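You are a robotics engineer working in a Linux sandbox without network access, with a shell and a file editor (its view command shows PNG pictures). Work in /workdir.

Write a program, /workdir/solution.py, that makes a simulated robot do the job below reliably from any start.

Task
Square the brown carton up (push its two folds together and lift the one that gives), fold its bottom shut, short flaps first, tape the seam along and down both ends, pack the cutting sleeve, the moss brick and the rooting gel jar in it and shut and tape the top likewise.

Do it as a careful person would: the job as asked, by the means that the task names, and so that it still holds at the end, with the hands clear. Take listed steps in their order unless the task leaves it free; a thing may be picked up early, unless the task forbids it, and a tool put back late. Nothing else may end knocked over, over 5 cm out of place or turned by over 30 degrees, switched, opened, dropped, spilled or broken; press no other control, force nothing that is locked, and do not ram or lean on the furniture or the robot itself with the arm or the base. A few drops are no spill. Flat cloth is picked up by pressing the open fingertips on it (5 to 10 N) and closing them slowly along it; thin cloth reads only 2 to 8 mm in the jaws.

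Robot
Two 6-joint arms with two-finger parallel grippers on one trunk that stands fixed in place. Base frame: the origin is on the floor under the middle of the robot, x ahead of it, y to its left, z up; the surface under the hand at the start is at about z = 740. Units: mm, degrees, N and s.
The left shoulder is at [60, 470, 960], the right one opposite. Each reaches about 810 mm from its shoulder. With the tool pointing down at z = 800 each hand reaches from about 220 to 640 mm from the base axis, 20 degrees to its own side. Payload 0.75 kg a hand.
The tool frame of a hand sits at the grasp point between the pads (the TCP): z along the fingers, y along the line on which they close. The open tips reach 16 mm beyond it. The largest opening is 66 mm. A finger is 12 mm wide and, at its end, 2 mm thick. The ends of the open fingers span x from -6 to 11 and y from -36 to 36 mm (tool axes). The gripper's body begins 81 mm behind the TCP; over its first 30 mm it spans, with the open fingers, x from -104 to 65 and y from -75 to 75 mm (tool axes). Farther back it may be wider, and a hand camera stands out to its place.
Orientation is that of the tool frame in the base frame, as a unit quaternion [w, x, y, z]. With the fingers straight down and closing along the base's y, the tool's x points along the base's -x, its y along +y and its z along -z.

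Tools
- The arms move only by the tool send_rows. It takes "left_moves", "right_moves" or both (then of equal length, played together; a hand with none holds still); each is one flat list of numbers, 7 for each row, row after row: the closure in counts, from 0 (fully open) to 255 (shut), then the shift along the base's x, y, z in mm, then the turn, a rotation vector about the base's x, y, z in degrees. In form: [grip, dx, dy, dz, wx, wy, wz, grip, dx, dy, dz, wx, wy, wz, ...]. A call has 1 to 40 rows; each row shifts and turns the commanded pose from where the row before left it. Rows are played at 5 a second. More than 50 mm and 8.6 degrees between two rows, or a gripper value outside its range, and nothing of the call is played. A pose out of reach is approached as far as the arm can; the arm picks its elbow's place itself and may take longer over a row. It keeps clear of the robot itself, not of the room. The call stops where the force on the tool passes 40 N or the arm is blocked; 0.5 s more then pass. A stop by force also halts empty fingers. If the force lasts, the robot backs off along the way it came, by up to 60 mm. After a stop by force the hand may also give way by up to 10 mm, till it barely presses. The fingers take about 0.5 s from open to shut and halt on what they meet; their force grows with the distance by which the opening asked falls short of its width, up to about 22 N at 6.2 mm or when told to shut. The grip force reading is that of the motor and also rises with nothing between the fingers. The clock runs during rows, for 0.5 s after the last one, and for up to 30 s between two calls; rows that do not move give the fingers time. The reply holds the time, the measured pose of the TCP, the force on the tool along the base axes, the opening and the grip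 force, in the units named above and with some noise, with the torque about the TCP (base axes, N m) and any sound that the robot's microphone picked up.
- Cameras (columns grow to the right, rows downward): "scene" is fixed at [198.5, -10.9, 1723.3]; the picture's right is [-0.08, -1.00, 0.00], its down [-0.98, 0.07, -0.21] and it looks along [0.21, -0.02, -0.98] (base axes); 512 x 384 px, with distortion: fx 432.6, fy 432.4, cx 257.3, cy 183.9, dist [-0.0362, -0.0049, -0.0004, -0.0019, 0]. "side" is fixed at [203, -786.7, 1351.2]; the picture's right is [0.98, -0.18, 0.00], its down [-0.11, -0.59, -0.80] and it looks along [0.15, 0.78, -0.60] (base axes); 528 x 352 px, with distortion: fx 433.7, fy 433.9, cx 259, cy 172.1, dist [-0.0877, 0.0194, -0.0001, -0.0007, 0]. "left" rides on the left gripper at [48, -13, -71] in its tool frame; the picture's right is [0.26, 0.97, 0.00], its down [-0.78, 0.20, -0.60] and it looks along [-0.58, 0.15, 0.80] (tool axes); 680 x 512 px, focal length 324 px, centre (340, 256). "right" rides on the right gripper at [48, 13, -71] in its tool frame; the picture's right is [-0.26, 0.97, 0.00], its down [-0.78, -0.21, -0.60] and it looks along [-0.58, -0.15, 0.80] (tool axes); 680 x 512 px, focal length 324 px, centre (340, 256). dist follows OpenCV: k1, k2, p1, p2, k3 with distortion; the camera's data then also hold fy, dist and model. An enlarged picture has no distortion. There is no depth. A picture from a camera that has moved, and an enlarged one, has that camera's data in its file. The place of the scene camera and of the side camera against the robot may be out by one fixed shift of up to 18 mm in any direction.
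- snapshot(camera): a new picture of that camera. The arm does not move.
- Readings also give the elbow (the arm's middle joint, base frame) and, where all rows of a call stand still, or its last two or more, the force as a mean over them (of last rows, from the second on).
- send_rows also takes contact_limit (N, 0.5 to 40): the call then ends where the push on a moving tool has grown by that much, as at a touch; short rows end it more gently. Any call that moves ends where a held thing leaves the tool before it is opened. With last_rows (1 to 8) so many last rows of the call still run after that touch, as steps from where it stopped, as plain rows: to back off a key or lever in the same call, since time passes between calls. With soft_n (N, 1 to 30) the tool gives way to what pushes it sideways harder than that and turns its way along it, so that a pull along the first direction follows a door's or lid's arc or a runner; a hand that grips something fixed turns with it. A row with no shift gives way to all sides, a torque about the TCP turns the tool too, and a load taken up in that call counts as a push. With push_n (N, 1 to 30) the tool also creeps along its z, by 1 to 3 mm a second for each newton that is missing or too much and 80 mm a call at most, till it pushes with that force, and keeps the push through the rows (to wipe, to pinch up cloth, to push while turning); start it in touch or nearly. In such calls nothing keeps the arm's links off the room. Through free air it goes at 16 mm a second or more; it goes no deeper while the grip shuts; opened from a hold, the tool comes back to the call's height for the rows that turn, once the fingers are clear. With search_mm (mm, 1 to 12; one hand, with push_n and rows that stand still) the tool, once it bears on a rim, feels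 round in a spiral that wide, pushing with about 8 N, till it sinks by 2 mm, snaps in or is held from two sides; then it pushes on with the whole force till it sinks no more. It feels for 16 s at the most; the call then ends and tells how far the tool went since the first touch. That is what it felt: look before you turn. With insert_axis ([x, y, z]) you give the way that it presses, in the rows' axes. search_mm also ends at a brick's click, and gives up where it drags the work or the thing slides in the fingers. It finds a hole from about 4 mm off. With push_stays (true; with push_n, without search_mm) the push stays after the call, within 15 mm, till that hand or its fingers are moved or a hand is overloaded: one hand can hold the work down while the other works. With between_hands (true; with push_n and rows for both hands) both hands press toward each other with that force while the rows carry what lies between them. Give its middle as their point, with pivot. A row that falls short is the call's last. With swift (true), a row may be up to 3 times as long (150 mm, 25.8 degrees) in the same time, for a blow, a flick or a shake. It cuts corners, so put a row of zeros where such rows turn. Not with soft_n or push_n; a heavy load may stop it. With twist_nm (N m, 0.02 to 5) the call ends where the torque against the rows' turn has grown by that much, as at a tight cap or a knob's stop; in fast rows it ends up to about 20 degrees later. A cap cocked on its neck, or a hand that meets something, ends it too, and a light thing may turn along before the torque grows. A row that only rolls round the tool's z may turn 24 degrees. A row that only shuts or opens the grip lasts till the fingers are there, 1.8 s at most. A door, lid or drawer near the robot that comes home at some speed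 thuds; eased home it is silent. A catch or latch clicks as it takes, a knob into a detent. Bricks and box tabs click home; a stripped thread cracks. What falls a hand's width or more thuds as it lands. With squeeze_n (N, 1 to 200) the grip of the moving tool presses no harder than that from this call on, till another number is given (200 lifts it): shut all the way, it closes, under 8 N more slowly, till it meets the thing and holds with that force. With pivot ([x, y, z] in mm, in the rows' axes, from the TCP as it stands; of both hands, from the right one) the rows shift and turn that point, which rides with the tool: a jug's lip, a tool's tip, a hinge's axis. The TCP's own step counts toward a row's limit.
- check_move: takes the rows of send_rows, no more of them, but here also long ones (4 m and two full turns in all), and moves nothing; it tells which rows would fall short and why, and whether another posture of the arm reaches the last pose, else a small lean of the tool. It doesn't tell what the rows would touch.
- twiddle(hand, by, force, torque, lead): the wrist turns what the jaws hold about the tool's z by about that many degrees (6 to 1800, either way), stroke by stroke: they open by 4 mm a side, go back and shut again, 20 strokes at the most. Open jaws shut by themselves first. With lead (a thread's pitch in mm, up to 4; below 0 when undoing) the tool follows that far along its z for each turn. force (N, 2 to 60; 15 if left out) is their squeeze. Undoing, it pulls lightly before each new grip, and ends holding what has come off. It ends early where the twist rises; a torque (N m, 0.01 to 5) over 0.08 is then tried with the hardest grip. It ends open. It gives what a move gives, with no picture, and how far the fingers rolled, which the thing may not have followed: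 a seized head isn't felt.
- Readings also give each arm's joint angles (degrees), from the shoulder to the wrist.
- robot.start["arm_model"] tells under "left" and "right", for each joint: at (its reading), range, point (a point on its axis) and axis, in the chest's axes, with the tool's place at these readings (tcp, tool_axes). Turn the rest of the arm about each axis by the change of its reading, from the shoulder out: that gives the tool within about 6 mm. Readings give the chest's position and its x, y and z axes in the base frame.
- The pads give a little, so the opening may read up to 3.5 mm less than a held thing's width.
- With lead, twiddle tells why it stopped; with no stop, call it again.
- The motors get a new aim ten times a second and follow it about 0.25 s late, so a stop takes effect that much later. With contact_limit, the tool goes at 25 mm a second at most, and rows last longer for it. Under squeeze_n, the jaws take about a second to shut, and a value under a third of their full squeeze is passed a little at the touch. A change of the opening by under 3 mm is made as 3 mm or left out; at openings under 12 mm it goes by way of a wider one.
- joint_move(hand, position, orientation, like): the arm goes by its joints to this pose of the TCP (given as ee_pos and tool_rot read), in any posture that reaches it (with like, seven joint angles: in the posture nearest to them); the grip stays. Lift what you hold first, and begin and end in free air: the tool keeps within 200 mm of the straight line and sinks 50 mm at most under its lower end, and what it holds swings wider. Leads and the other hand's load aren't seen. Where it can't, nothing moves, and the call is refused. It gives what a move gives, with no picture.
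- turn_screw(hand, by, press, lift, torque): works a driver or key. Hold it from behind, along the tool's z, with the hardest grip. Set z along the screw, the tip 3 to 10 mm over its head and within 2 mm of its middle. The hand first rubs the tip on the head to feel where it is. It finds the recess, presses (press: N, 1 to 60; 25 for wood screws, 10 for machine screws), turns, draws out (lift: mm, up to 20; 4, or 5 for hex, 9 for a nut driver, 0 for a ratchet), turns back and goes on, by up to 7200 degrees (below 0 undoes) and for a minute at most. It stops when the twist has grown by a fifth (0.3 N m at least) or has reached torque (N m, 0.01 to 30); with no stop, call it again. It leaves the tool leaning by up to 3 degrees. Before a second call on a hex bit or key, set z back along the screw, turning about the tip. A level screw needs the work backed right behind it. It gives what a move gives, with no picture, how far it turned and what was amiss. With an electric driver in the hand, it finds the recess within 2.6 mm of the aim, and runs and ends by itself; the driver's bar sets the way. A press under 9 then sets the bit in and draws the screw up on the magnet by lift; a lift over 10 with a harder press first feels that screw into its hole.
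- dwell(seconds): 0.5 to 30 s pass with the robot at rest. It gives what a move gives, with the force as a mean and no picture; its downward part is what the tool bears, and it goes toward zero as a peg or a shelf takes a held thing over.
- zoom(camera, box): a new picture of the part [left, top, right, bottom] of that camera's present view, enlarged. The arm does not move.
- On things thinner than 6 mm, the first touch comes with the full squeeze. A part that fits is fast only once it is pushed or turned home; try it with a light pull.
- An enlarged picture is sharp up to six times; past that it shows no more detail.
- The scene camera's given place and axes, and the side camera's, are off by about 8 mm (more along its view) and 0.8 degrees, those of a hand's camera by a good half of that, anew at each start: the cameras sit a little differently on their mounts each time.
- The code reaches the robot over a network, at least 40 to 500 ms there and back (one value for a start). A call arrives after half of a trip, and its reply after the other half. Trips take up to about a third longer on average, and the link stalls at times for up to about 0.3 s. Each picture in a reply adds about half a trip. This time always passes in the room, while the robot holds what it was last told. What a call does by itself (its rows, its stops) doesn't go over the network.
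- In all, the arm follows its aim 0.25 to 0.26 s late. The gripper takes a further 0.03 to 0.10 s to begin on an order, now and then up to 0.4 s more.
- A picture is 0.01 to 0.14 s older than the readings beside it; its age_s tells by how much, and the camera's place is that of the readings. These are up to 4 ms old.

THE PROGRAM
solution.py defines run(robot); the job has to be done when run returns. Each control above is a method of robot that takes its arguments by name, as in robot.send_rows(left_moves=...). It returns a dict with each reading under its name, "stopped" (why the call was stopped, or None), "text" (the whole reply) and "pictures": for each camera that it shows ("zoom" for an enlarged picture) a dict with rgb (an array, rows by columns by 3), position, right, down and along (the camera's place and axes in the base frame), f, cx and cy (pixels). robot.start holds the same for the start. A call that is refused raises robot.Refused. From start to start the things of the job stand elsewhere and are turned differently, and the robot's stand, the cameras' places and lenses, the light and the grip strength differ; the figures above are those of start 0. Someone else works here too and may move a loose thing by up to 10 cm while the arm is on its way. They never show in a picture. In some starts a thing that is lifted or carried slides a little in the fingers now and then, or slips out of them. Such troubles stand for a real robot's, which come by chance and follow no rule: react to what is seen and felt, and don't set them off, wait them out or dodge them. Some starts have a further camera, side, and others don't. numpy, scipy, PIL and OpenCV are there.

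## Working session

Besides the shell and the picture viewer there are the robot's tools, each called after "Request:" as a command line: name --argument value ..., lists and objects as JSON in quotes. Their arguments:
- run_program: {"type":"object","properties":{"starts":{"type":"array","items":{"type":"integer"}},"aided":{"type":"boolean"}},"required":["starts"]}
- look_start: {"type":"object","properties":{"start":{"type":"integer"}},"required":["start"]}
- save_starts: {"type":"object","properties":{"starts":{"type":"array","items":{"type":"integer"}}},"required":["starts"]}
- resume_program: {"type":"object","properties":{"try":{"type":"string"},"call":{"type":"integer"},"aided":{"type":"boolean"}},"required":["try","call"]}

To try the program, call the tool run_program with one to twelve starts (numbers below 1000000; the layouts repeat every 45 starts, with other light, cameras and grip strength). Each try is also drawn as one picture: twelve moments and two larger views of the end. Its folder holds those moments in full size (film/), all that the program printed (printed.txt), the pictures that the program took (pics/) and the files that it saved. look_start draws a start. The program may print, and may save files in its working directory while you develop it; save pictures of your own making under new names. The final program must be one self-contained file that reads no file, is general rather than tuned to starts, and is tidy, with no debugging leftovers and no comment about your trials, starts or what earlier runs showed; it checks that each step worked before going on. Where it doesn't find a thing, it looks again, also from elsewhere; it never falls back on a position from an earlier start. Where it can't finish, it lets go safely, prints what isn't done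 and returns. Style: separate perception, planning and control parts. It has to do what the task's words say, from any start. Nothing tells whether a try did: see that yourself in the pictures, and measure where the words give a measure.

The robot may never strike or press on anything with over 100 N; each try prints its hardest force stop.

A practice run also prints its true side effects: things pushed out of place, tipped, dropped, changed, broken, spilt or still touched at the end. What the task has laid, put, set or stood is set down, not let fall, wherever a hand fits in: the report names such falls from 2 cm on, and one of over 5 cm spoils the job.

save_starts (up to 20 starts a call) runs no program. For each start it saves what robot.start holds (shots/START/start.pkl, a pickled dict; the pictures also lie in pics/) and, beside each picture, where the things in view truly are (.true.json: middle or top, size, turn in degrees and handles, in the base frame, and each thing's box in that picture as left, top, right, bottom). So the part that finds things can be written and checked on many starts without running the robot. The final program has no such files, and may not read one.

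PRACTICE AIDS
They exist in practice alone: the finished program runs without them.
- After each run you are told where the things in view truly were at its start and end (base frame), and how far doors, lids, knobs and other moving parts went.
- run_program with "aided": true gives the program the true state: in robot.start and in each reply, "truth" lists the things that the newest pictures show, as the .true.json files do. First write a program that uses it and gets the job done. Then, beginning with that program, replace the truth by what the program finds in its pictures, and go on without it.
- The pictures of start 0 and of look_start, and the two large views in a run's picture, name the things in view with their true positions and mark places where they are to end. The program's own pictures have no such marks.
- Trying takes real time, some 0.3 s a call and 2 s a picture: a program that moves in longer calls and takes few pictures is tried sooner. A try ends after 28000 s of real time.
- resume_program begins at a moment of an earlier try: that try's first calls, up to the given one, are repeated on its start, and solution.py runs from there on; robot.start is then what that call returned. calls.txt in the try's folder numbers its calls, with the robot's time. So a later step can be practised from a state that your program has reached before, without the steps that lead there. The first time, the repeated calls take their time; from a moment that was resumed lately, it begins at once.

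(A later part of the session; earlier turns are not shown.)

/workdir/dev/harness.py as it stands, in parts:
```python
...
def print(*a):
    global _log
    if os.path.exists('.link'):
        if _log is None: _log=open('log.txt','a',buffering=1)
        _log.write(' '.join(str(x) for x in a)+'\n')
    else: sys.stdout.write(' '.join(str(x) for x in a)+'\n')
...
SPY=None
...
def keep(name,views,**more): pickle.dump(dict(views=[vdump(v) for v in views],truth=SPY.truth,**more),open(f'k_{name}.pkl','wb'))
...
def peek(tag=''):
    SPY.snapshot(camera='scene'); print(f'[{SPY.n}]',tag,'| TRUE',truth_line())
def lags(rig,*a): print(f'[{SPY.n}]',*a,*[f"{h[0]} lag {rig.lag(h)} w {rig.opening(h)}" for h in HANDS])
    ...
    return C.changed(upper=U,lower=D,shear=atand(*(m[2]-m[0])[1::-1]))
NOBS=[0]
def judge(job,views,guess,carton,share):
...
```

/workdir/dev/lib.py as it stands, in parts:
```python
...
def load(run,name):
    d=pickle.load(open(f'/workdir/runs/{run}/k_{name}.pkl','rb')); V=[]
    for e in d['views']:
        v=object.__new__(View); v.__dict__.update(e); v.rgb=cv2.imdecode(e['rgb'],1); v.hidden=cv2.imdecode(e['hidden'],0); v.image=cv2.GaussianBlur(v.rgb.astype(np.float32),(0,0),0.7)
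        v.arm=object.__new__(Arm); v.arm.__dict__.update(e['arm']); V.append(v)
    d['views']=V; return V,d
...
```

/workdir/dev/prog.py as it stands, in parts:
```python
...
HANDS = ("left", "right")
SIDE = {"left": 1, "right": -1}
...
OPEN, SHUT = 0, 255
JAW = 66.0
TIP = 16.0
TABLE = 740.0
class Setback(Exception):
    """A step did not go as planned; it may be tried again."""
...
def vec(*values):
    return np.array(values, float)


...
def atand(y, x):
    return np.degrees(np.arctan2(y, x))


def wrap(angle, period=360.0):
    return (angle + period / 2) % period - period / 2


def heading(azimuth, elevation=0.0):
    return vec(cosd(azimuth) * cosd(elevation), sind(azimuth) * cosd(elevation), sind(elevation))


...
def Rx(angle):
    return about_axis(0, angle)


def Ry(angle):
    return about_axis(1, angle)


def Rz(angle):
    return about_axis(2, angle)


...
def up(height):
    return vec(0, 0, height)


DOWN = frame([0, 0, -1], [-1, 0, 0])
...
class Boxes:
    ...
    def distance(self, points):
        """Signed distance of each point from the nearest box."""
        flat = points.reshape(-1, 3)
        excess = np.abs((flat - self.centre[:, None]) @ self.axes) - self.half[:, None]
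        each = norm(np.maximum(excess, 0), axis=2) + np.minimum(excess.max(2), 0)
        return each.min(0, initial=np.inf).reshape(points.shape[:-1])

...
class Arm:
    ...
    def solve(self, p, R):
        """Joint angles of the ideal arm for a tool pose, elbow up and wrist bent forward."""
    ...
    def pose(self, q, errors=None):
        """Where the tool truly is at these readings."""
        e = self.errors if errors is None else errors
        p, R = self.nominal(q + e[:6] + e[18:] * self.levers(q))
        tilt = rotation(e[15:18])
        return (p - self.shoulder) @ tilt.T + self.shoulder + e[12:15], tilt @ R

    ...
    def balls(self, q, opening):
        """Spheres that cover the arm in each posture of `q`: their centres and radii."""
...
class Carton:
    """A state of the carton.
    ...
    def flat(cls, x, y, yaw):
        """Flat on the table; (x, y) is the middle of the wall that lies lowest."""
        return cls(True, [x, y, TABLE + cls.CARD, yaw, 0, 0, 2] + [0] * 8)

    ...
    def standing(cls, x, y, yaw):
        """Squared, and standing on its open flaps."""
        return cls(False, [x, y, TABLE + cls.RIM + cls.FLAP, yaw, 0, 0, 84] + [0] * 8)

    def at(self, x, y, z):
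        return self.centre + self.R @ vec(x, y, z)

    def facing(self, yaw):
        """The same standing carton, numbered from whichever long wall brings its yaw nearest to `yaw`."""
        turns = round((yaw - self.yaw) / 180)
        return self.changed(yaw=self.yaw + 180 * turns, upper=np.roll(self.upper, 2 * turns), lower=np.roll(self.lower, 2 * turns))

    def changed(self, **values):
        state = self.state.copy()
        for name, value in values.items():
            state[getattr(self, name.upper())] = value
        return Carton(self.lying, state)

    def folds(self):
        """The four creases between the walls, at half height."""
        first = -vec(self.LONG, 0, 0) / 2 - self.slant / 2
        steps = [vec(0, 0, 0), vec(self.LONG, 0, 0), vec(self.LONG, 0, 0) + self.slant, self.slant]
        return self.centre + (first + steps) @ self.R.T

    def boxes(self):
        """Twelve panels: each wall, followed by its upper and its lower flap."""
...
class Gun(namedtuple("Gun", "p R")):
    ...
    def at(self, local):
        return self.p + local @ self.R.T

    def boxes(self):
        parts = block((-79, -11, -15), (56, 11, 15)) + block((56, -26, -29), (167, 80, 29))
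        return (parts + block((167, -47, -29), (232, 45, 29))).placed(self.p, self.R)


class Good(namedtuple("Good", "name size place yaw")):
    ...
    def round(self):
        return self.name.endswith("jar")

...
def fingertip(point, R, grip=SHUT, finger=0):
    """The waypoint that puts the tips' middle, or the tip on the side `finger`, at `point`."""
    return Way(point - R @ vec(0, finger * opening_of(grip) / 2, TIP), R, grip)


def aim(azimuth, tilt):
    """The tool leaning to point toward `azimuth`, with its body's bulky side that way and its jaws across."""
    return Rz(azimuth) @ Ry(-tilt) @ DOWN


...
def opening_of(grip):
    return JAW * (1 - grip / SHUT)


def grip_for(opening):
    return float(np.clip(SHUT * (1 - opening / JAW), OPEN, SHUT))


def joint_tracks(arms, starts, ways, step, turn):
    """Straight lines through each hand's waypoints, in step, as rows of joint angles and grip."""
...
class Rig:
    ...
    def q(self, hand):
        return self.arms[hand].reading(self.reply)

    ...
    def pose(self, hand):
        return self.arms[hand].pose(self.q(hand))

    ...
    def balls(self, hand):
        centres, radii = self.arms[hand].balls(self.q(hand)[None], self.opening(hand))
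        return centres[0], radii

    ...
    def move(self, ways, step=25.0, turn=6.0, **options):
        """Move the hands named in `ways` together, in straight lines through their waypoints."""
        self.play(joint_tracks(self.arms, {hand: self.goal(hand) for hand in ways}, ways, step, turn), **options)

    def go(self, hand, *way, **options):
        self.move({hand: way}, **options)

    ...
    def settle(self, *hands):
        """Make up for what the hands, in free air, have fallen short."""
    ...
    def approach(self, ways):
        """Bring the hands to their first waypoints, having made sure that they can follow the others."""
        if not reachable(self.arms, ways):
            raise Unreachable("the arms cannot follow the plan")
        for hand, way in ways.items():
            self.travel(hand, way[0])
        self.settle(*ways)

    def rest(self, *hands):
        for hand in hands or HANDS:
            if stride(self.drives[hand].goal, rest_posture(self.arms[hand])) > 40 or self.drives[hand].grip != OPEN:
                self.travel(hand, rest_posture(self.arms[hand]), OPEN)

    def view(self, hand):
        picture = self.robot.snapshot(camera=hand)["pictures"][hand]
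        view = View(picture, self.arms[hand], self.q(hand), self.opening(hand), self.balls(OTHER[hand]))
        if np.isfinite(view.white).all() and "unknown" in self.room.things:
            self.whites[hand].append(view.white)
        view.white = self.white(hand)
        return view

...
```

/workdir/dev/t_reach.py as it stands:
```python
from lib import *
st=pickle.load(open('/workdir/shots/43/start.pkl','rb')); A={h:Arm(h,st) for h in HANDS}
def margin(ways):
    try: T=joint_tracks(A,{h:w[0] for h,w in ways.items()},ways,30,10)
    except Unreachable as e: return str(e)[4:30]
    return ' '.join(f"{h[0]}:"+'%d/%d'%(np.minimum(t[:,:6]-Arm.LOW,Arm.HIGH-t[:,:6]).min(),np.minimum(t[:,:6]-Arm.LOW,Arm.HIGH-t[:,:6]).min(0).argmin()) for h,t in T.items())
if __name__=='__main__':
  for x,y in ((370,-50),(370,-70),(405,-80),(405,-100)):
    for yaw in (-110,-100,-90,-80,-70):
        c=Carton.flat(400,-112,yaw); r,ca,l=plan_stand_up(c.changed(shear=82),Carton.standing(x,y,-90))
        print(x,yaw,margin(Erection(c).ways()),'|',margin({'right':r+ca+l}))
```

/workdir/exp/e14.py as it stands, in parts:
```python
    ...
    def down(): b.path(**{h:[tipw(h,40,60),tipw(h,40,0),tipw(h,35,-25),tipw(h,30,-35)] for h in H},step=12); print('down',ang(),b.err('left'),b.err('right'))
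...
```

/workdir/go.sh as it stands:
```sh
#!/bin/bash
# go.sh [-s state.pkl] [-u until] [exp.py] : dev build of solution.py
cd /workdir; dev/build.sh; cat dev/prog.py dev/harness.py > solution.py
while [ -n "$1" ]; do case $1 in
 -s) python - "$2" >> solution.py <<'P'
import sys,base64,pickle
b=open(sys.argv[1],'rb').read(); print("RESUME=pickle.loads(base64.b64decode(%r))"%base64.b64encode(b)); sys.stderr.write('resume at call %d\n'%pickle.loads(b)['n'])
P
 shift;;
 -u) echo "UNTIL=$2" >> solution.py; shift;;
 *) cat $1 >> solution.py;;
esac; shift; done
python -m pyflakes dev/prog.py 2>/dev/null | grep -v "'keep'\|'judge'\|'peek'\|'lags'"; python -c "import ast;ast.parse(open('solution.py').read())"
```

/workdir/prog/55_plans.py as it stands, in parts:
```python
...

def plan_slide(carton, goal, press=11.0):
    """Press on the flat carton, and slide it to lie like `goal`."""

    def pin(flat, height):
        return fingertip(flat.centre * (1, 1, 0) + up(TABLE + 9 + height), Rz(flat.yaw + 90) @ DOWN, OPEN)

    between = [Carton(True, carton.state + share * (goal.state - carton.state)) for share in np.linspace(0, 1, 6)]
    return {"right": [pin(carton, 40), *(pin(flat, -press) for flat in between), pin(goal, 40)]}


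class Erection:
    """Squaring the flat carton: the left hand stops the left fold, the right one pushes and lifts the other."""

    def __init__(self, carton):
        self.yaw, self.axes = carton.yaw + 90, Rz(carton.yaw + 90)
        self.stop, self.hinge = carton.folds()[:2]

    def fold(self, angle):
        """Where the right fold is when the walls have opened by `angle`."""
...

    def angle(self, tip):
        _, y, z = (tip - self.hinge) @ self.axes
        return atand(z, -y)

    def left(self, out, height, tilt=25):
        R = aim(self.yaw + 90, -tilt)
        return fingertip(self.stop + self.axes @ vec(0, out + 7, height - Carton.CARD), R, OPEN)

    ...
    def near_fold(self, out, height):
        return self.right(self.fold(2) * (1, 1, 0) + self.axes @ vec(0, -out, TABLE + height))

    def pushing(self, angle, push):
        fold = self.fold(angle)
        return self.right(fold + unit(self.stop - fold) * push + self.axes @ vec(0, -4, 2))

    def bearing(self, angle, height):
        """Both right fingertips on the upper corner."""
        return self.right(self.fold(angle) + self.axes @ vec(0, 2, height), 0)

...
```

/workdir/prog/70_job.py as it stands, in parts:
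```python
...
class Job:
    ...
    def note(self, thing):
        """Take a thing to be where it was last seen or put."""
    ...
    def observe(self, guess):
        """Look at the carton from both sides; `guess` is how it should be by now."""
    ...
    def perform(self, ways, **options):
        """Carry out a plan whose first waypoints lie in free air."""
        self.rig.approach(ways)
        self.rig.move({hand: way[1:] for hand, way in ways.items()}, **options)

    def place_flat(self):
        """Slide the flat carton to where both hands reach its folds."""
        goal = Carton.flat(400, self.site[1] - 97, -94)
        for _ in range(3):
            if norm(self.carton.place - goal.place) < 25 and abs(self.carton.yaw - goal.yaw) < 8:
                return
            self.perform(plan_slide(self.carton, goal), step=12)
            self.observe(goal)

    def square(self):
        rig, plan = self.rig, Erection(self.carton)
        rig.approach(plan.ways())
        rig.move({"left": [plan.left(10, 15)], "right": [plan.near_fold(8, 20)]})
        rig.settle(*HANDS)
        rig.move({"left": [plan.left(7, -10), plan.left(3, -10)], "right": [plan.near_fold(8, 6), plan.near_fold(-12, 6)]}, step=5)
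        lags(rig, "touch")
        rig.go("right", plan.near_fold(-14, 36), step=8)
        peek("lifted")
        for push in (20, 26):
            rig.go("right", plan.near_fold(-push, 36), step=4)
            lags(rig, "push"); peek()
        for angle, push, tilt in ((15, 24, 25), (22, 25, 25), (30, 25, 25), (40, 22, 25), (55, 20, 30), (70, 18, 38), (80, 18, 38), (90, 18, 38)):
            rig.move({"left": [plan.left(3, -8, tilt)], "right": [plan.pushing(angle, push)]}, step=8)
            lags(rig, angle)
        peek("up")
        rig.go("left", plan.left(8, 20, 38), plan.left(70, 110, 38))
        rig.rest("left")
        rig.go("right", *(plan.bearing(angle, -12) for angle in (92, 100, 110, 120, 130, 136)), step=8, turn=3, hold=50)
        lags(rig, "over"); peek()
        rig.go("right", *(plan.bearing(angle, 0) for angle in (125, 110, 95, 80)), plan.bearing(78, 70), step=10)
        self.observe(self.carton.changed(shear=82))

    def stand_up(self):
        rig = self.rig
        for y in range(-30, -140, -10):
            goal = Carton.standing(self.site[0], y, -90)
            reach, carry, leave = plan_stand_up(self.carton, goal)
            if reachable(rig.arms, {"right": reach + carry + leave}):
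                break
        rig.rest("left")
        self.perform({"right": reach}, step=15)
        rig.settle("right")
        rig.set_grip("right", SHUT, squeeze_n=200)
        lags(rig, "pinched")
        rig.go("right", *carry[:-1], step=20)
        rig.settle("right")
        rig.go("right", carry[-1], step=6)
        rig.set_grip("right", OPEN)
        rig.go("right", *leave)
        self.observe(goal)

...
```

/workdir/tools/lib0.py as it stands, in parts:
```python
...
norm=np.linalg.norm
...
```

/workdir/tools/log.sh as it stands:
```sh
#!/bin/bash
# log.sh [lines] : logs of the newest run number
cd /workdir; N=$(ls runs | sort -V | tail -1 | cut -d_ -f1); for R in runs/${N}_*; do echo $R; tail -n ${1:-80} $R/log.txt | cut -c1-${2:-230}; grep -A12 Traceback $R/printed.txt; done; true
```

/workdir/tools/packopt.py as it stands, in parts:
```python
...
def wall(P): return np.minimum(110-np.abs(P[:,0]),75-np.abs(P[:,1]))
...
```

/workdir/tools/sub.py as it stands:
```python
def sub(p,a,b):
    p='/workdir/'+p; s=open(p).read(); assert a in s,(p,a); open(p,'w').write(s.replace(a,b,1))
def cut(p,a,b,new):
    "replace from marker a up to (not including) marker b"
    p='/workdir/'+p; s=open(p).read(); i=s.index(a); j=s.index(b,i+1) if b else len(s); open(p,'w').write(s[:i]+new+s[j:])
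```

```bash
cd /workdir
cat > /tmp/e1.py <<'P'
from sub import *
cut('prog/55_plans.py','def plan_slide','class Erection','''def plan_slide(carton, goal, press=11.0):
    """Press on the flat carton and slide it to lie like `goal`; it only turns while it slides to and fro."""

    def pin(flat, height):
        return fingertip(flat.centre * (1, 1, 0) + up(TABLE + 9 + height), Rz(flat.yaw + 90) @ DOWN, OPEN)

    turn = goal.yaw - carton.yaw
    swings = (0, 60, -20, 60, -10) if abs(turn) > 6 else (0,)
    stages = [goal.changed(y=goal.place[1] + swing, yaw=carton.yaw + turn * min(1, (i + 1) / (len(swings) - 0.9)))
              for i, swing in enumerate(swings)]
    return {"right": [pin(carton, 40), *(pin(flat, -press) for flat in (carton, *stages)), pin(stages[-1], 40)]}


''')
open('/workdir/prog/55_plans.py','a').write('''

def plan_short_flaps(carton, depth):
    """Both hands straddle the end walls, and their inner fingers push the short flaps in and down.

    Gives the ways in and the ways out. The flaps spring back by half, so they are folded until
    the fingers, `depth` under the creases, are that near to the walls.
    """
    carton = carton.facing(90)
    axes = Rz(carton.yaw + carton.shear - 180)

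    def ways(*places):
        return {hand: [fingertip(carton.at(side * Carton.LONG / 2, 0, Carton.LOW_RIM) + axes @ vec(20, -side * inside, height),
                                 axes @ aim(0, 15), grip, -side) for inside, height, grip in places]
                for hand, side in SIDE.items()}

    arc = [(-30, 115), (-25, 55), (0, 55), (25, 48), (42, 22), (42, 0), (40, -15), (35, -33)]
    return (ways(*((*place, OPEN) for place in arc), (depth, -35, grip_for(depth + 5))),
            ways((35, -35, OPEN), (42, 0, OPEN), (42, 60, OPEN), (10, 120, OPEN)))


def plan_long_flaps(carton):
    """Each hand sets one finger on a long wall and tips the flap over with the other: the ways in and out."""
    carton = carton.facing(0)

    def ways(*places):
        return {hand: [fingertip(carton.at(0, side * (Carton.SHORT / 2 + Carton.CARD + out), Carton.RIM + height),
                                 inward(hand, carton.yaw, tilt), OPEN, side) for tilt, out, height in places]
                for hand, side in SIDE.items()}

    return (ways((85, 45, -15), (85, 0, -15), (75, -4, -15), (65, -5, -15), (55, -5, -17), (45, -4, -22),
                 (40, -3, -35), (40, 0, -50), (40, 3, -62)),
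            ways((40, 8, -20), (40, 30, 30), (40, 50, 70)))


SQUEEZE, LIFT = 8.0, 22.0


def clamping(tips, stages):
    """Both hands clamp the carton between their shut tips, take it through `stages`, and let go.

    `tips(hand, stage, out)` is the waypoint with the tips `out` off their wall.
    """
    first, last = stages[0], stages[-1]
    return {hand: [tips(hand, first, 35), tips(hand, first, 3), *(tips(hand, stage, -SQUEEZE) for stage in stages),
                   tips(hand, last, 3), tips(hand, last, 40)] for hand in HANDS}


def plan_turn(carton, place, yaw, tilt=40, follow=0.5):
    """One stroke that takes the standing carton to `place` and turns it toward `yaw`; also gives how it ends.

    The wrists follow only a share of the turn.
    """
    strokes = []
    for quarter, width in ((0, Carton.SHORT), (90, Carton.LONG)):
        start = wrap(carton.yaw - quarter, 180)
        turn = np.clip(start + yaw - carton.yaw, -45, 45) - start
        strokes.append((abs(start) > 54, round(abs(yaw - carton.yaw - turn)), abs(start), start, turn, width))
    *_, start, turn, width = min(strokes)
    goal = carton.changed(x=place[0], y=place[1], yaw=carton.yaw + turn)

    def tips(hand, stage, out):
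        share, lift = stage
        angle, middle = start + share * turn, carton.centre + share * (goal.centre - carton.centre)
        point = middle + heading(angle + 90) * SIDE[hand] * (width / 2 + Carton.CARD + out) + up(10 + lift)
        return fingertip(point, inward(hand, angle * follow, tilt))

    return clamping(tips, [(0, 0), *((share, LIFT) for share in np.linspace(0, 1, 9)), (1, 0)]), goal
''')
cut('prog/70_job.py','    def place_flat','    def stand_up','''    def place_flat(self):
        """Slide the flat carton to where both hands reach its folds."""
        goal = Carton.flat(400, self.site[1] - 97, -94)
        for _ in range(3):
            if norm(self.carton.place - goal.place) < 25 and abs(self.carton.yaw - goal.yaw) < 8:
                return
            self.perform(plan_slide(self.carton, goal), step=12)
            self.observe(goal)

    def square(self):
        rig, plan = self.rig, Erection(self.carton)
        rig.approach(plan.ways())
        rig.move({"left": [plan.left(10, 15)], "right": [plan.near_fold(8, 20)]})
        rig.settle(*HANDS)
        rig.move({"left": [plan.left(7, -10), plan.left(3, -10)], "right": [plan.near_fold(8, 6), plan.near_fold(-12, 6)]}, step=5)
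        rig.go("right", plan.near_fold(-14, 36), step=8)
        for angle, push in ((15, 22), (22, 24), (30, 24), (30, 29), (30, 34), (30, 39)):
            rig.go("right", plan.pushing(angle, push), step=5, hold=2)
            lags(rig, angle, push, plan.closed_in(*rig.pose("right"))); peek()
            if angle == 30 and plan.closed_in(*rig.pose("right")) > 9:
                break
        else:
            raise Setback("the carton does not give")
        for angle, less, tilt in ((40, 2, 25), (55, 4, 30), (70, 6, 38), (80, 6, 38), (90, 6, 38)):
            rig.move({"left": [plan.left(3, -8, tilt)], "right": [plan.pushing(angle, push - less)]}, step=8)
        lags(rig, "up", plan.closed_in(*rig.pose("right"))); peek("up")
        rig.go("left", plan.left(8, 20, 38), plan.left(70, 110, 38))
        rig.rest("left")
        rig.go("right", *(plan.bearing(angle, -12) for angle in (92, 100, 110, 120, 130, 136)), step=8, turn=3, hold=50)
        rig.go("right", *(plan.bearing(angle, 0) for angle in (125, 110, 95, 80)), plan.bearing(78, 70), step=10)
        self.observe(self.carton.changed(shear=82))

''')
sub('prog/55_plans.py','''    def angle(self, tip):
        _, y, z = (tip - self.hinge) @ self.axes
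        return atand(z, -y)
''','''    def closed_in(self, p, R):
        """By how much the right hand, at this pose, has brought the two folds together."""
        tip = p + R @ vec(0, -JAW / 2, TIP)
        return Carton.LONG + Carton.SHORT - norm(((tip - self.stop) @ self.axes)[1:])
''')
cut('prog/70_job.py','    STEPS',None,'''    def bring(self, yaw, place=None):
        """Stroke by stroke, turn the standing carton to `yaw` and set it at `place`."""
        place = self.site if place is None else place
        for _ in range(7):
            if abs(self.carton.yaw - yaw) < 6 and norm((self.carton.place - place)[:2]) < 18:
                return
            ways, goal = plan_turn(self.carton, place, yaw)
            self.perform(ways, step=8, turn=3)
            self.observe(goal)

    def short_flaps(self):
        inward, outward = plan_short_flaps(self.carton, 12)
        self.perform(inward, step=8)
        lags(self.rig, "short"); peek()
        self.rig.move(outward, step=12)
        self.observe(self.carton.changed(shear=90, upper=(0, 90, 0, 90)))

    def long_flaps(self):
        self.note(self.carton.facing(90))
        self.bring(0)
        inward, outward = plan_long_flaps(self.carton)
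        self.perform(inward, step=5, turn=3, hold=60)
        lags(self.rig, "long"); peek()
        self.rig.move(outward, step=10)
        self.observe(self.carton.changed(upper=(52, 90, 52, 90)))
        self.bring(90)

    STEPS = ("calibrate", "survey", "park", "place_flat", "square", "stand_up", "short_flaps", "long_flaps")
''')
sub('prog/70_job.py','''        self.rig.approach(ways)
        self.rig.move(''','''        self.rig.approach(ways)
        hovering(self)
        self.rig.move(''')
sub('dev/harness.py','NOBS=[0]','''def hovering(job):
    if globals().get('HOVER'): keep(f'h{SPY.n}',[job.rig.view(h) for h in HANDS],guess=(job.carton.lying,job.carton.state))
NOBS=[0]''')
P
PYTHONPATH=tools python /tmp/e1.py; sed -i "s/'lags'\"/'lags'\\\\|'hovering'\"/" go.sh; ./go.sh; cat > dev/t_ops.py <<'P'
from t_reach import *
def clear(ways,c,skip=4):
    "min gap of non-finger balls to the carton, and of all to the table"
    try: T=joint_tracks(A,{h:w[0] for h,w in ways.items()},ways,30,10)
    except Unreachable: return '-'
    o=[]
    for h,t in T.items():
        C,r=A[h].balls(t[:2,:6],opening_of(t[0,6])); g=(c.boxes().distance(C)-r)[:,16:]; o.append('%d@%d'%(g.min(),g.min(0).argmin()+16))
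    return ' '.join(o)
if __name__=='__main__':
  for x in (370,405):
   for z in (866.5,794):
    for y in (-15,-40):
      c=Carton.standing(x,y,90).changed(z=z,shear=90,upper=(0,90,0,90))
      i,o=plan_short_flaps(c,12); print(x,y,z,'short',margin({h:i[h]+o[h] for h in i}),end=' ')
      i,o=plan_long_flaps(c.changed(yaw=0)); print('long',margin({h:i[h]+o[h] for h in i}))
      for tilt,follow in ((40,0.5),(45,0.5),(45,0.75),(45,1)):
        s=''
        for a,b in ((90,0),(45,0),(0,90),(45,90),(90,270),(135,270)):
          w,g=plan_turn(c.changed(yaw=a),c.place,b,tilt,follow); s+=f' | {a}>{g.yaw:.0f} {margin(w)} {clear(w,c.changed(yaw=a))}'
        print('   ',tilt,follow,s)
P
cd dev; python t_ops.py
```

```text
370 -15 866.5 short l:38/2 r:36/4 long l:17/4 r:18/4
    40 0.5  | 90>45 right arm's joints do not  - | 45>0 left arm's joints do not a - | 0>45 left arm's joints do not a - | 45>90 right arm's joints do not  - | 90>135 left arm's joints do not a - | 135>225 right arm's joints do not  -
    45 0.5  | 90>45 right arm's joints do not  - | 45>0 left arm's joints do not a - | 0>45 left arm's joints do not a - | 45>90 right arm's joints do not  - | 90>135 left arm's joints do not a - | 135>225 right arm's joints do not  -
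    45 0.75  | 90>45 right arm's joints do not  - | 45>0 left arm's joints do not a - | 0>45 left arm's joints do not a - | 45>90 right arm's joints do not  - | 90>135 left arm's joints do not a - | 135>225 right arm's joints do not  -
    45 1  | 90>45 right arm's joints do not  - | 45>0 left arm's joints do not a - | 0>45 left arm's joints do not a - | 45>90 right arm's joints do not  - | 90>135 left arm's joints do not a - | 135>225 right arm's joints do not  -
370 -40 866.5 short l:31/2 r:33/4 long l:17/4 r:19/4
    40 0.5  | 90>45 right arm's joints do not  - | 45>0 left arm's joints do not a - | 0>45 left arm's joints do not a - | 45>90 right arm's joints do not  - | 90>135 left arm's joints do not a - | 135>225 right arm's joints do not  -
    45 0.5  | 90>45 right arm's joints do not  - | 45>0 left arm's joints do not a - | 0>45 left arm's joints do not a - | 45>90 right arm's joints do not  - | 90>135 left arm's joints do not a - | 135>225 right arm's joints do not  -
    45 0.75  | 90>45 right arm's joints do not  - | 45>0 left arm's joints do not a - | 0>45 left arm's joints do not a - | 45>90 right arm's joints do not  - | 90>135 left arm's joints do not a - | 135>225 right arm's joints do not  -
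    45 1  | 90>45 right arm's joints do not  - | 45>0 left arm's joints do not a - | 0>45 left arm's joints do not a - | 45>90 left arm's joints do not a - | 90>135 left arm's joints do not a - | 135>225 left arm's joints do not a -
370 -15 794 short l:29/4 r:25/4 long l:11/4 r:12/4
    40 0.5  | 90>45 right arm's joints do not  - | 45>0 left arm's joints do not a - | 0>45 left arm's joints do not a - | 45>90 right arm's joints do not  - | 90>135 left arm's joints do not a - | 135>225 right arm's joints do not  -
    45 0.5  | 90>45 right arm's joints do not  - | 45>0 left arm's joints do not a - | 0>45 left arm's joints do not a - | 45>90 right arm's joints do not  - | 90>135 left arm's joints do not a - | 135>225 right arm's joints do not  -
    45 0.75  | 90>45 right arm's joints do not  - | 45>0 left arm's joints do not a - | 0>45 left arm's joints do not a - | 45>90 right arm's joints do not  - | 90>135 left arm's joints do not a - | 135>225 right arm's joints do not  -
    45 1  | 90>45 right arm's joints do not  - | 45>0 left arm's joints do not a - | 0>45 left arm's joints do not a - | 45>90 right arm's joints do not  - | 90>135 left arm's joints do not a - | 135>225 right arm's joints do not  -
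370 -40 794 short l:29/1 r:22/4 long l:11/4 r:13/4
    40 0.5  | 90>45 right arm's joints do not  - | 45>0 left arm's joints do not a - | 0>45 left arm's joints do not a - | 45>90 right arm's joints do not  - | 90>135 left arm's joints do not a - | 135>225 right arm's joints do not  -
    45 0.5  | 90>45 right arm's joints do not  - | 45>0 left arm's joints do not a - | 0>45 left arm's joints do not a - | 45>90 right arm's joints do not  - | 90>135 left arm's joints do not a - | 135>225 right arm's joints do not  -
    45 0.75  | 90>45 right arm's joints do not  - | 45>0 left arm's joints do not a - | 0>45 left arm's joints do not a - | 45>90 right arm's joints do not  - | 90>135 left arm's joints do not a - | 135>225 right arm's joints do not  -
    45 1  | 90>45 right arm's joints do not  - | 45>0 left arm's joints do not a - | 0>45 left arm's joints do not a - | 45>90 left arm's joints do not a - | 90>135 left arm's joints do not a - | 135>225 left arm's joints do not a -
405 -15 866.5 short l:30/2 r:38/4 long l:21/4 r:21/4
    40 0.5  | 90>45 right arm's joints do not  - | 45>0 left arm's joints do not a - | 0>45 left arm's joints do not a - | 45>90 right arm's joints do not  - | 90>135 left arm's joints do not a - | 135>225 right arm's joints do not  -
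    45 0.5  | 90>45 right arm's joints do not  - | 45>0 left arm's joints do not a - | 0>45 left arm's joints do not a - | 45>90 right arm's joints do not  - | 90>135 left arm's joints do not a - | 135>225 right arm's joints do not  -
    45 0.75  | 90>45 right arm's joints do not  - | 45>0 left arm's joints do not a - | 0>45 left arm's joints do not a - | 45>90 right arm's joints do not  - | 90>135 left arm's joints do not a - | 135>225 right arm's joints do not  -
    45 1  | 90>45 right arm's joints do not  - | 45>0 left arm's joints do not a - | 0>45 left arm's joints do not a - | 45>90 left arm does not reach [5 - | 90>135 left arm's joints do not a - | 135>225 left arm does not reach [4 -
405 -40 866.5 short l:22/2 r:35/4 long l:21/4 r:22/4
    40 0.5  | 90>45 right arm's joints do not  - | 45>0 left arm's joints do not a - | 0>45 left arm's joints do not a - | 45>90 right arm's joints do not  - | 90>135 left arm's joints do not a - | 135>225 right arm's joints do not  -
    45 0.5  | 90>45 right arm's joints do not  - | 45>0 left arm's joints do not a - | 0>45 left arm's joints do not a - | 45>90 right arm's joints do not  - | 90>135 left arm's joints do not a - | 135>225 right arm's joints do not  -
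    45 0.75  | 90>45 right arm's joints do not  - | 45>0 left arm's joints do not a - | 0>45 left arm's joints do not a - | 45>90 left arm does not reach [5 - | 90>135 left arm's joints do not a - | 135>225 left arm's joints do not a -
    45 1  | 90>45 right arm's joints do not  - | 45>0 left arm's joints do not a - | 0>45 left arm's joints do not a - | 45>90 left arm does not reach [5 - | 90>135 left arm's joints do not a - | 135>225 left arm does not reach [4 -
405 -15 794 short l:28/1 r:27/4 long l:15/4 r:15/4
    40 0.5  | 90>45 right arm's joints do not  - | 45>0 left arm's joints do not a - | 0>45 left arm's joints do not a - | 45>90 right arm's joints do not  - | 90>135 left arm's joints do not a - | 135>225 right arm's joints do not  -
    45 0.5  | 90>45 right arm's joints do not  - | 45>0 left arm's joints do not a - | 0>45 left arm's joints do not a - | 45>90 right arm's joints do not  - | 90>135 left arm's joints do not a - | 135>225 right arm's joints do not  -
    45 0.75  | 90>45 right arm's joints do not  - | 45>0 left arm's joints do not a - | 0>45 left arm's joints do not a - | 45>90 left arm's joints do not a - | 90>135 left arm's joints do not a - | 135>225 right arm's joints do not  -
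    45 1  | 90>45 right arm's joints do not  - | 45>0 left arm's joints do not a - | 0>45 left arm's joints do not a - | 45>90 left arm does not reach [5 - | 90>135 left arm's joints do not a - | 135>225 left arm does not reach [4 -
405 -40 794 short l:25/1 r:24/4 long l:15/4 r:16/4
    40 0.5  | 90>45 right arm's joints do not  - | 45>0 left arm's joints do not a - | 0>45 left arm's joints do not a - | 45>90 right arm's joints do not  - | 90>135 left arm's joints do not a - | 135>225 right arm's joints do not  -
    45 0.5  | 90>45 right arm's joints do not  - | 45>0 left arm's joints do not a - | 0>45 left arm's joints do not a - | 45>90 right arm's joints do not  - | 90>135 left arm's joints do not a - | 135>225 right arm's joints do not  -
    45 0.75  | 90>45 right arm's joints do not  - | 45>0 left arm's joints do not a - | 0>45 left arm's joints do not a - | 45>90 left arm's joints do not a - | 90>135 left arm's joints do not a - | 135>225 left arm's joints do not a -
    45 1  | 90>45 right arm's joints do not  - | 45>0 left arm's joints do not a - | 0>45 left arm's joints do not a - | 45>90 left arm does not reach [5 - | 90>135 left arm's joints do not a - | 135>225 left arm does not reach [4 -
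```

```bash
cd /workdir/dev; cat > t_q.py <<'P'
from t_reach import *
for x,z in ((370,898),(370,804),(405,898)):
  print(x,z)
  for tilt,follow,lean in ((40,0.5,0),(40,0,0),(35,0.5,0),(45,0.5,0),(50,0.5,0),(40,1,0),(40,0.5,15),(40,0.5,-20)):
    s=''
    for a,w in ((-45,113),(-45,78),(0,113),(0,78),(45,78),(45,113)):
        o=[]
        for h in HANDS:
            R=Rz(a*follow)@Ry(lean)@Rx(-tilt*SIDE[h])@DOWN
            wy=fingertip(vec(x,-15,z)+heading(a+90)*SIDE[h]*w,R)
            try: q=A[h].solve(wy.p,wy.R); o.append('%4d %3d'%(q[3],q[4]))
            except Unreachable: o.append('   far  ')
        s+=' | '+','.join(o)
    print(tilt,follow,lean,s)
P
python t_q.py; python - <<'P'
import pickle
st=pickle.load(open('/workdir/shots/43/start.pkl','rb'))
print(st['arm_model']['left']['range'])
P
```

```text
370 898
40 0.5 0  |   42  70,  38  13 |   42  67,  35  15 |   51  41,  52  42 |   48  40,  50  41 |   27  15,  43  67 |   29  13,  42  70
40 0 0  |   44  49,  55  33 |   44  46,  52  34 |   51  41,  52  42 |   48  40,  50  41 |   49  33,  46  46 |   52  31,  46  49
35 0.5 0  |   36  71,  21  19 |   36  68,  20  22 |   41  42,  42  43 |   38  42,  40  42 |   15  23,  37  67 |   15  20,  37  70
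45 0.5 0  |   47  70,  76   9 |   48  67,  66  11 |   61  41,  61  43 |   59  39,  61  40 |   54  10,  49  67 |   65   8,  48  71
50 0.5 0  |   53  71, 119  12 |   54  67, 108  12 |   71  42,  71  44 |   70  39,  71  41 |  105   9,  54  68 |  121   9,  53  72
40 1 0  |   38  94, -47  16 |   39  90, -40  17 |   51  41,  52  42 |   48  40,  50  41 |  -39  19,  38  88 |  -45  19,  38  92
40 0.5 15  |   41  88,  62  27 |   42  84,  58  29 |   50  56,  50  57 |   50  55,  50  56 |   55  27,  42  83 |   59  26,  41  87
40 0.5 -20  |   51  48, -69  14 |   51  44, -61  13 |   62  19,  66  21 |   55  17,  61  19 |  -56  16,  53  45 |  -65  16,  52  49
370 804
40 0.5 0  |   45  61, 134  11 |   47  58, 116  10 |   68  33,  69  35 |   65  32,  68  33 |  104   7,  47  58 |  132   8,  46  61
40 0 0  |   54  40,  84  26 |   55  37,  76  27 |   68  33,  69  35 |   65  32,  68  33 |   73  26,  58  38 |   81  25,  56  41
35 0.5 0  |   39  61,  88   7 |   40  58,  62   8 |   56  32,  58  33 |   52  32,  55  32 |   43   8,  41  57 |   64   6,  40  60
45 0.5 0  |   51  63, 150  19 |   53  59, 141  16 |   79  35,  79  37 |   78  33,  79  35 |  141  13,  53  59 |  152  16,  52  63
50 0.5 0  |   57  64, 156  28 |   59  61, 151  24 |   88  39,  87  41 |   88  37,  88  39 |  153  21,  59  61 |  159  25,  57  65
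40 1 0  |   38  84,-119  14 |   39  81,-108  11 |   68  33,  69  35 |   65  32,  68  33 |  -91  12,  39  79 | -104  14,  38  83
40 0.5 15  |   42  79,  99  24 |   43  76,  90  24 |   59  48,  59  49 |   58  47,  59  48 |   87  22,  43  75 |   97  22,  42  78
40 0.5 -20  |   62  41,-135  19 |   64  37,-130  16 |  112  18, 112  21 |  109  15, 112  18 | -116  15,  66  38 | -124  18,  63  42
405 898
40 0.5 0  |   40  76,  43  16 |   41  72,  38  19 |   48  44,  50  46 |   46  43,  48  44 |   31  19,  41  72 |   35  16,  41  75
40 0 0  |   42  53,  53  36 |   42  50,  50  38 |   48  44,  50  46 |   46  43,  48  44 |   48  37,  44  50 |   51  35,  44  53
35 0.5 0  |   35  77,  26  22 |   35  73,  24  24 |   39  46,  41  47 |   37  46,  39  46 |   19  25,  36  72 |   21  23,  35  75
45 0.5 0  |   46  75,  72  13 |   47  72,  63  15 |   58  44,  58  46 |   56  42,  58  44 |   54  13,  47  72 |   64  12,  46  75
50 0.5 0  |   51  76, 105  15 |   52  72,  95  15 |   67  45,  67  47 |   66  43,  67  45 |   91  12,  53  72 |  104  12,  51  76
40 1 0  |    far  , -37  14 |    far  , -30  16 |   48  44,  50  46 |   46  43,  48  44 |  -30  18,  38  96 |  -37  17,  39 102
40 0.5 15  |   42  99,  59  31 |   41  93,  56  32 |   48  60,  48  61 |   48  59,  48  60 |   53  31,  41  90 |   57  29,  41  95
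40 0.5 -20  |   48  52, -61  10 |   49  49, -49  11 |   58  23,  62  24 |   52  21,  58  22 |  -47  14,  50  49 |  -57  13,  50  53
[[-175.0, 175.0], [-104.0, 70.0], [0.0, 0.0], [2.0, 178.0], [-175.0, 175.0], [-105.0, 126.0], [-175.0, 175.0]]
```

```bash
cd /workdir && cat > /tmp/e1.py <<'P'
from sub import *
sub('prog/55_plans.py','def plan_turn(carton, place, yaw, tilt=40, follow=0.5):','def plan_turn(carton, place, yaw, lean):')
sub('prog/55_plans.py','The wrists follow only a share of the turn.','The wrists follow half of the turn, and `lean` keeps them bent.')
sub('prog/55_plans.py','fingertip(point, inward(hand, angle * follow, tilt))','fingertip(point, Rz(angle / 2) @ Ry(lean) @ inward(hand, 0, 40))')
sub('prog/70_job.py','plan_turn(self.carton, place, yaw)','plan_turn(self.carton, place, yaw, 18)')
sub('dev/t_ops.py','for tilt,follow in ((40,0.5),(45,0.5),(45,0.75),(45,1)):','for lean in (12,18,24):')
sub('dev/t_ops.py','b,tilt,follow)','b,lean)')
sub('dev/t_ops.py',"print('   ',tilt,follow,s)","print('   ',lean,s)")
sub('dev/t_ops.py',"for y in (-15,-40)","for y in (-15,)")
sub('dev/t_ops.py',"((90,0),(45,0),(0,90),(45,90),(90,270),(135,270))","((90,0),(45,0),(90,270),(135,270))")
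P
PYTHONPATH=tools python /tmp/e1.py; ./go.sh; cd dev; python t_ops.py
```

```text
370 -15 866.5 short l:38/2 r:36/4 long l:17/4 r:18/4
    12  | 90>45 l:14/1 r:1/4 56@16 56@20 | 45>0 l:1/4 r:20/1 16@16 29@20 | 90>135 left arm's joints do not a - | 135>225 l:1/4 r:2/4 29@16 16@20
    18  | 90>45 l:6/2 r:8/4 47@16 47@20 | 45>0 l:7/4 r:16/1 11@16 34@20 | 90>135 l:6/4 r:12/1 47@16 47@20 | 135>225 l:7/4 r:9/4 34@16 11@20
    24  | 90>45 left arm's joints do not a - | 45>0 l:13/4 r:11/1 6@16 39@20 | 90>135 l:12/4 r:4/2 40@16 40@20 | 135>225 l:3/2 r:10/1 39@16 6@20
370 -15 794 short l:29/4 r:25/4 long l:11/4 r:12/4
    12  | 90>45 l:8/1 r:1/4 56@16 56@20 | 45>0 left arm's joints do not a - | 90>135 left arm's joints do not a - | 135>225 left arm's joints do not a -
    18  | 90>45 l:2/1 r:7/4 47@16 47@20 | 45>0 l:5/4 r:10/1 11@16 34@20 | 90>135 l:5/4 r:6/1 47@16 47@20 | 135>225 l:5/4 r:7/4 34@16 11@20
    24  | 90>45 left arm's joints do not a - | 45>0 l:11/4 r:5/1 6@16 39@20 | 90>135 l:11/4 r:1/1 40@16 40@20 | 135>225 l:0/1 r:4/1 39@16 6@20
405 -15 866.5 short l:30/2 r:38/4 long l:21/4 r:21/4
    12  | 90>45 left arm's joints do not a - | 45>0 l:5/4 r:12/1 16@16 29@20 | 90>135 l:3/4 r:4/2 56@16 56@20 | 135>225 l:3/2 r:6/4 29@16 16@20
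    18  | 90>45 left arm does not reach [4 - | 45>0 l:10/4 r:2/2 11@16 34@20 | 90>135 right arm's joints do not  - | 135>225 left arm does not reach [4 -
    24  | 90>45 left arm does not reach [4 - | 45>0 right arm does not reach [ - | 90>135 right arm does not reach [ - | 135>225 left arm does not reach [4 -
405 -15 794 short l:28/1 r:27/4 long l:15/4 r:15/4
    12  | 90>45 left arm's joints do not a - | 45>0 l:1/4 r:6/1 16@16 29@20 | 90>135 l:1/4 r:2/1 56@16 56@20 | 135>225 l:1/4 r:3/4 29@16 16@20
    18  | 90>45 left arm's joints do not a - | 45>0 l:7/4 r:0/1 11@16 34@20 | 90>135 right arm's joints do not  - | 135>225 left arm's joints do not a -
    24  | 90>45 left arm's joints do not a - | 45>0 right arm's joints do not  - | 90>135 right arm's joints do not  - | 135>225 left arm does not reach [4 -
```

```bash
cd /workdir && cat > /tmp/e1.py <<'P'
from sub import *
sub('prog/55_plans.py','def plan_turn(carton, place, yaw, lean):','def plan_turn(carton, place, yaw):')
sub('prog/55_plans.py','The wrists follow half of the turn, and `lean` keeps them bent.','The wrists follow half of the turn; the one that comes near the robot leans back, to stay bent.')
sub('prog/55_plans.py','        return fingertip(point, Rz(angle / 2)','        lean = 0.42 * max(0, SIDE[hand] * start, SIDE[hand] * (start + turn))\n        return fingertip(point, Rz(angle / 2)')
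sub('prog/55_plans.py','np.clip(start + yaw - carton.yaw, -45, 45) - start','np.clip(start + np.clip(yaw - carton.yaw, -54, 54), -45, 45) - start')
sub('prog/70_job.py','plan_turn(self.carton, place, yaw, 18)','plan_turn(self.carton, place, yaw)')
sub('dev/t_ops.py','for lean in (12,18,24):','for lean in (0,):')
sub('dev/t_ops.py','b,lean)','b)')
sub('dev/t_ops.py',"((90,0),(45,0),(90,270),(135,270))","((90,0),(45,0),(90,270),(135,270),(180,270),(225,270),(130,270),(141,270))")
P
PYTHONPATH=tools python /tmp/e1.py; ./go.sh; cd dev; python t_ops.py; cd ..; echo "USE_TRUTH=True; HOVER=True" > exp/t.py; ./go.sh -s runs/066_start21/st_05.pkl exp/t.py
```

```text
370 -15 866.5 short l:38/2 r:36/4 long l:17/4 r:18/4
    0  | 90>45 l:18/4 r:9/4 63@16 46@20 | 45>0 l:8/4 r:18/4 10@16 20@20 | 90>135 l:6/4 r:20/4 46@16 63@20 | 135>189 l:16/4 r:10/4 23@16 10@20 | 180>225 l:7/4 r:18/4 25@16 25@20 | 225>270 l:18/4 r:9/4 38@27 29@20 | 130>184 l:17/4 r:8/4 20@16 7@20 | 141>195 l:15/4 r:11/4 25@16 14@20
370 -15 794 short l:29/4 r:25/4 long l:11/4 r:12/4
    0  | 90>45 l:13/4 r:8/4 63@16 46@20 | 45>0 l:6/4 r:13/4 10@16 20@20 | 90>135 l:6/4 r:14/4 46@16 63@20 | 135>189 l:10/4 r:8/4 23@16 10@20 | 180>225 l:6/4 r:13/4 25@16 25@20 | 225>270 l:13/4 r:8/4 38@27 29@20 | 130>184 l:11/4 r:7/4 20@16 7@20 | 141>195 l:10/4 r:8/4 25@16 14@20
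405 -15 866.5 short l:30/2 r:38/4 long l:21/4 r:21/4
    0  | 90>45 l:15/1 r:12/4 63@16 46@20 | 45>0 l:11/4 r:21/1 10@16 20@20 | 90>135 l:10/4 r:18/1 46@16 63@20 | 135>189 l:15/1 r:13/4 23@16 10@20 | 180>225 l:11/4 r:21/1 25@16 25@20 | 225>270 l:15/1 r:12/4 38@27 29@20 | 130>184 l:12/1 r:12/4 20@16 7@20 | 141>195 l:18/1 r:15/4 25@16 14@20
405 -15 794 short l:28/1 r:27/4 long l:15/4 r:15/4
    0  | 90>45 l:9/1 r:10/4 63@16 46@20 | 45>0 l:8/4 r:15/1 10@16 20@20 | 90>135 l:8/4 r:12/1 46@16 63@20 | 135>189 l:9/1 r:10/4 23@16 10@20 | 180>225 l:8/4 r:15/1 25@16 25@20 | 225>270 l:9/1 r:10/4 38@27 29@20 | 130>184 l:6/1 r:10/4 20@16 7@20 | 141>195 l:12/1 r:11/4 25@16 14@20resume at call 238
```

Request:
resume_program --try "066_start21" --call 238 --aided true

```text
start 21: the program ran to its end; ended at 465 s after 9 calls; force stops 0; side effects: swap carton right is still touched; swap carton left is still touched; swap carton left bottom is still touched; swap carton right bottom is still touched; picture: runs/068_start21/film.png
truly, at the start (base frame, mm): brown carton middle [373.0, -171.0, 742.0], turned -61.0 degrees; cutting sleeve middle [512.0, 83.0, 759.0], turned -121.0 degrees; brown carton inside top [335.0, -193.0, 818.0], turned -61.0 degrees; moss brick middle [402.0, 82.0, 756.0], turned -91.0 degrees; rooting gel jar middle [319.0, 129.0, 760.0], turned -123.0 degrees; brown carton front bottom flap middle [296.0, -214.0, 742.0], turned to 0.0 degrees (shut 90.0, open 0.0); brown carton back bottom flap middle [369.0, -345.0, 751.0], turned to 0.0 degrees (shut 90.0, open 0.0); brown carton left bottom flap middle [282.0, -182.0, 748.0], turned to 0.0 degrees (shut 90.0, open 0.0); brown carton back wall middle [447.0, -302.0, 751.0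], turned to 178.0 degrees (shut 90.0, open 0.0); brown carton left wall middle [356.0, -140.0, 748.0], turned to 2.0 degrees (shut 90.0, open 0.0); brown carton right bottom flap middle [390.0, -374.0, 744.0], turned to -0.0 degrees (shut 90.0, open 0.0); brown carton right wall middle [464.0, -332.0, 744.0], turned to 2.0 degrees (shut 90.0, open 0.0); brown carton front top flap middle [451.0, -127.0, 742.0], turned to 0.0 degrees (shut 90.0, open 0.0); brown carton left top flap middle [430.0, -99.0, 748.0], turned to 0.0 degrees (shut 90.0, open 0.0); brown carton back top flap middle [524.0, -258.0, 751.0], turned to 0.0 degrees (shut 90.0, open 0.0); brown carton right top flap middle [538.0, -291.0, 744.0], turned to -0.0 degrees (shut 90.0, open 0.0)
truly, at the end (base frame, mm): brown carton middle [297.0, -20.0, 866.0], turned -90.0 degrees; cutting sleeve middle [556.0, 263.0, 759.0], turned -90.0 degrees; brown carton inside top [374.0, -21.0, 911.0], turned -90.0 degrees; moss brick middle [470.0, 252.0, 756.0], turned 0.0 degrees; rooting gel jar middle [379.0, 253.0, 760.0], turned -123.0 degrees; brown carton left bottom flap middle [373.0, 58.0, 889.0], turned to 129.7 degrees (shut 90.0, open 0.0); brown carton right bottom flap middle [374.0, -124.0, 877.0], turned to 160.2 degrees (shut 90.0, open 0.0); brown carton right wall middle [374.0, -137.0, 866.0], turned to 86.7 degrees (shut 90.0, open 0.0); brown carton left wall middle [375.0, 87.0, 866.0], turned to 86.7 degrees (shut 90.0, open 0.0); brown carton right top flap middle [373.0, -137.0, 782.0], turned to -0.0 degrees (shut 90.0, open 0.0); brown carton left top flap middle [375.0, 87.0, 782.0], turned to 0.0 degrees (shut 90.0, open 0.0); brown carton back wall middle [451.0, -29.0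, 866.0], turned to 93.3 degrees (shut 90.0, open 0.0); brown carton back bottom flap middle [452.0, -29.0, 955.0], turned to -1.4 degrees (shut 90.0, open 0.0); brown carton front bottom flap middle [296.0, -20.0, 955.0], turned to -1.4 degrees (shut 90.0, open 0.0); brown carton back top flap middle [450.0, -29.0, 778.0], turned to 1.0 degrees (shut 90.0, open 0.0); brown carton front top flap middle [298.0, -20.0, 778.0], turned to 0.8 degrees (shut 90.0, open 0.0)
truly, parts that move: brown carton front bottom flap turns from 90 (shut) to 0 (open) degrees: 0 at the start, -1.4 to 0.1 on the way, -1.4 at the end; brown carton back bottom flap turns from 90 (shut) to 0 (open) degrees: 0 at the start, -1.4 to 0.2 on the way, -1.4 at the end; brown carton left bottom flap turns from 90 (shut) to 0 (open) degrees: 0 at the start, 0 to 129.7 on the way, 129.7 at the end; brown carton back wall turns from 90 (shut) to 0 (open) degrees: 178 at the start, 45 to 178 on the way, 93.3 at the end; brown carton left wall turns from 90 (shut) to 0 (open) degrees: 2 at the start, 2 to 135 on the way, 86.7 at the end; brown carton right bottom flap turns from 90 (shut) to 0 (open) degrees: -0 at the start, -0 to 160.3 on the way, 160.2 at the end; brown carton right wall turns from 90 (shut) to 0 (open) degrees: 2 at the start, 2 to 135 on the way, 86.7 at the end; brown carton front top flap turns from 90 (shut) to 0 (open) degrees: 0 at the start, 0 to 0.9 on the way, 0.8 at the end
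```

```bash
cd /workdir && tools/log.sh; cat runs/068_start21/calls.txt | tail -12; ls runs/068_start21 runs/068_start21/film
```

```text
runs/068_start21
## short_flaps
[246] STOPPED stopped in row 29 (right hand): the held thing left the tool; the commanded pose is now the measured one
Traceback (most recent call last):
  File "solution.py", line 1795, in run
    getattr(job,name)(*args)
    ~~~~~~~~~~~~~~~~~^^^^^^^
  File "solution.py", line 1688, in short_flaps
    self.perform(inward, step=8)
    ~~~~~~~~~~~~^^^^^^^^^^^^^^^^
  File "solution.py", line 1623, in perform
    self.rig.move({hand: way[1:] for hand, way in ways.items()}, **options)
    ~~~~~~~~~~~~~^^^^^^^^^^^^^^^^^^^^^^^^^^^^^^^^^^^^^^^^^^^^^^^^^^^^^^^^^^
  File "solution.py", line 1411, in move
    self.play(joint_tracks(self.arms, {hand: self.goal(hand) for hand in ways}, ways, step, turn), **options)
    ~~~~~~~~~^^^^^^^^^^^^^^^^^^^^^^^^^^^^^^^^^^^^^^^^^^^^^^^^^^^^^^^^^^^^^^^^^^^^^^^^^^^^^^^^^^^^^^^^^^^^^^^^
  File "solution.py", line 1393, in play
    raise Stopped(self.reply["stopped"])
<run_path>.Stopped: stopped in row 29 (right hand): the held thing left the tool; the commanded pose is now the measured one

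[247] error | TRUE babof=-1 batf=1 baw=93 carton[297, -20, 866] y-90 t90 sleeve[556, 263, 759] y-90 t0 fbof=-1 ftf=1 lbof=130 lw=87 brick[470, 252, 756] y0 t0 rbof=160 rw=87 jar[379, 253, 760] y-123 t0
236 448.6 s send_rows
237 448.7 s snapshot
238 449.1 s snapshot
239 451.9 s send_rows
240 454.6 s send_rows
241 455.4 s send_rows
242 456.2 s send_rows
243 456.9 s send_rows
244 457.0 s snapshot
245 457.1 s snapshot
246 465.4 s send_rows
247 465.4 s snapshot
runs/068_start21:
calls.txt
film
film.png
k_h243.pkl
log.txt
pics
printed.txt
solution.py

runs/068_start21/film:
00_346s.png
01_364s.png
02_364s.png
03_389s.png
04_414s.png
05_414s.png
06_436s.png
07_436s.png
08_449s.png
09_465s.png
10_465s.png
11_465s.png
```

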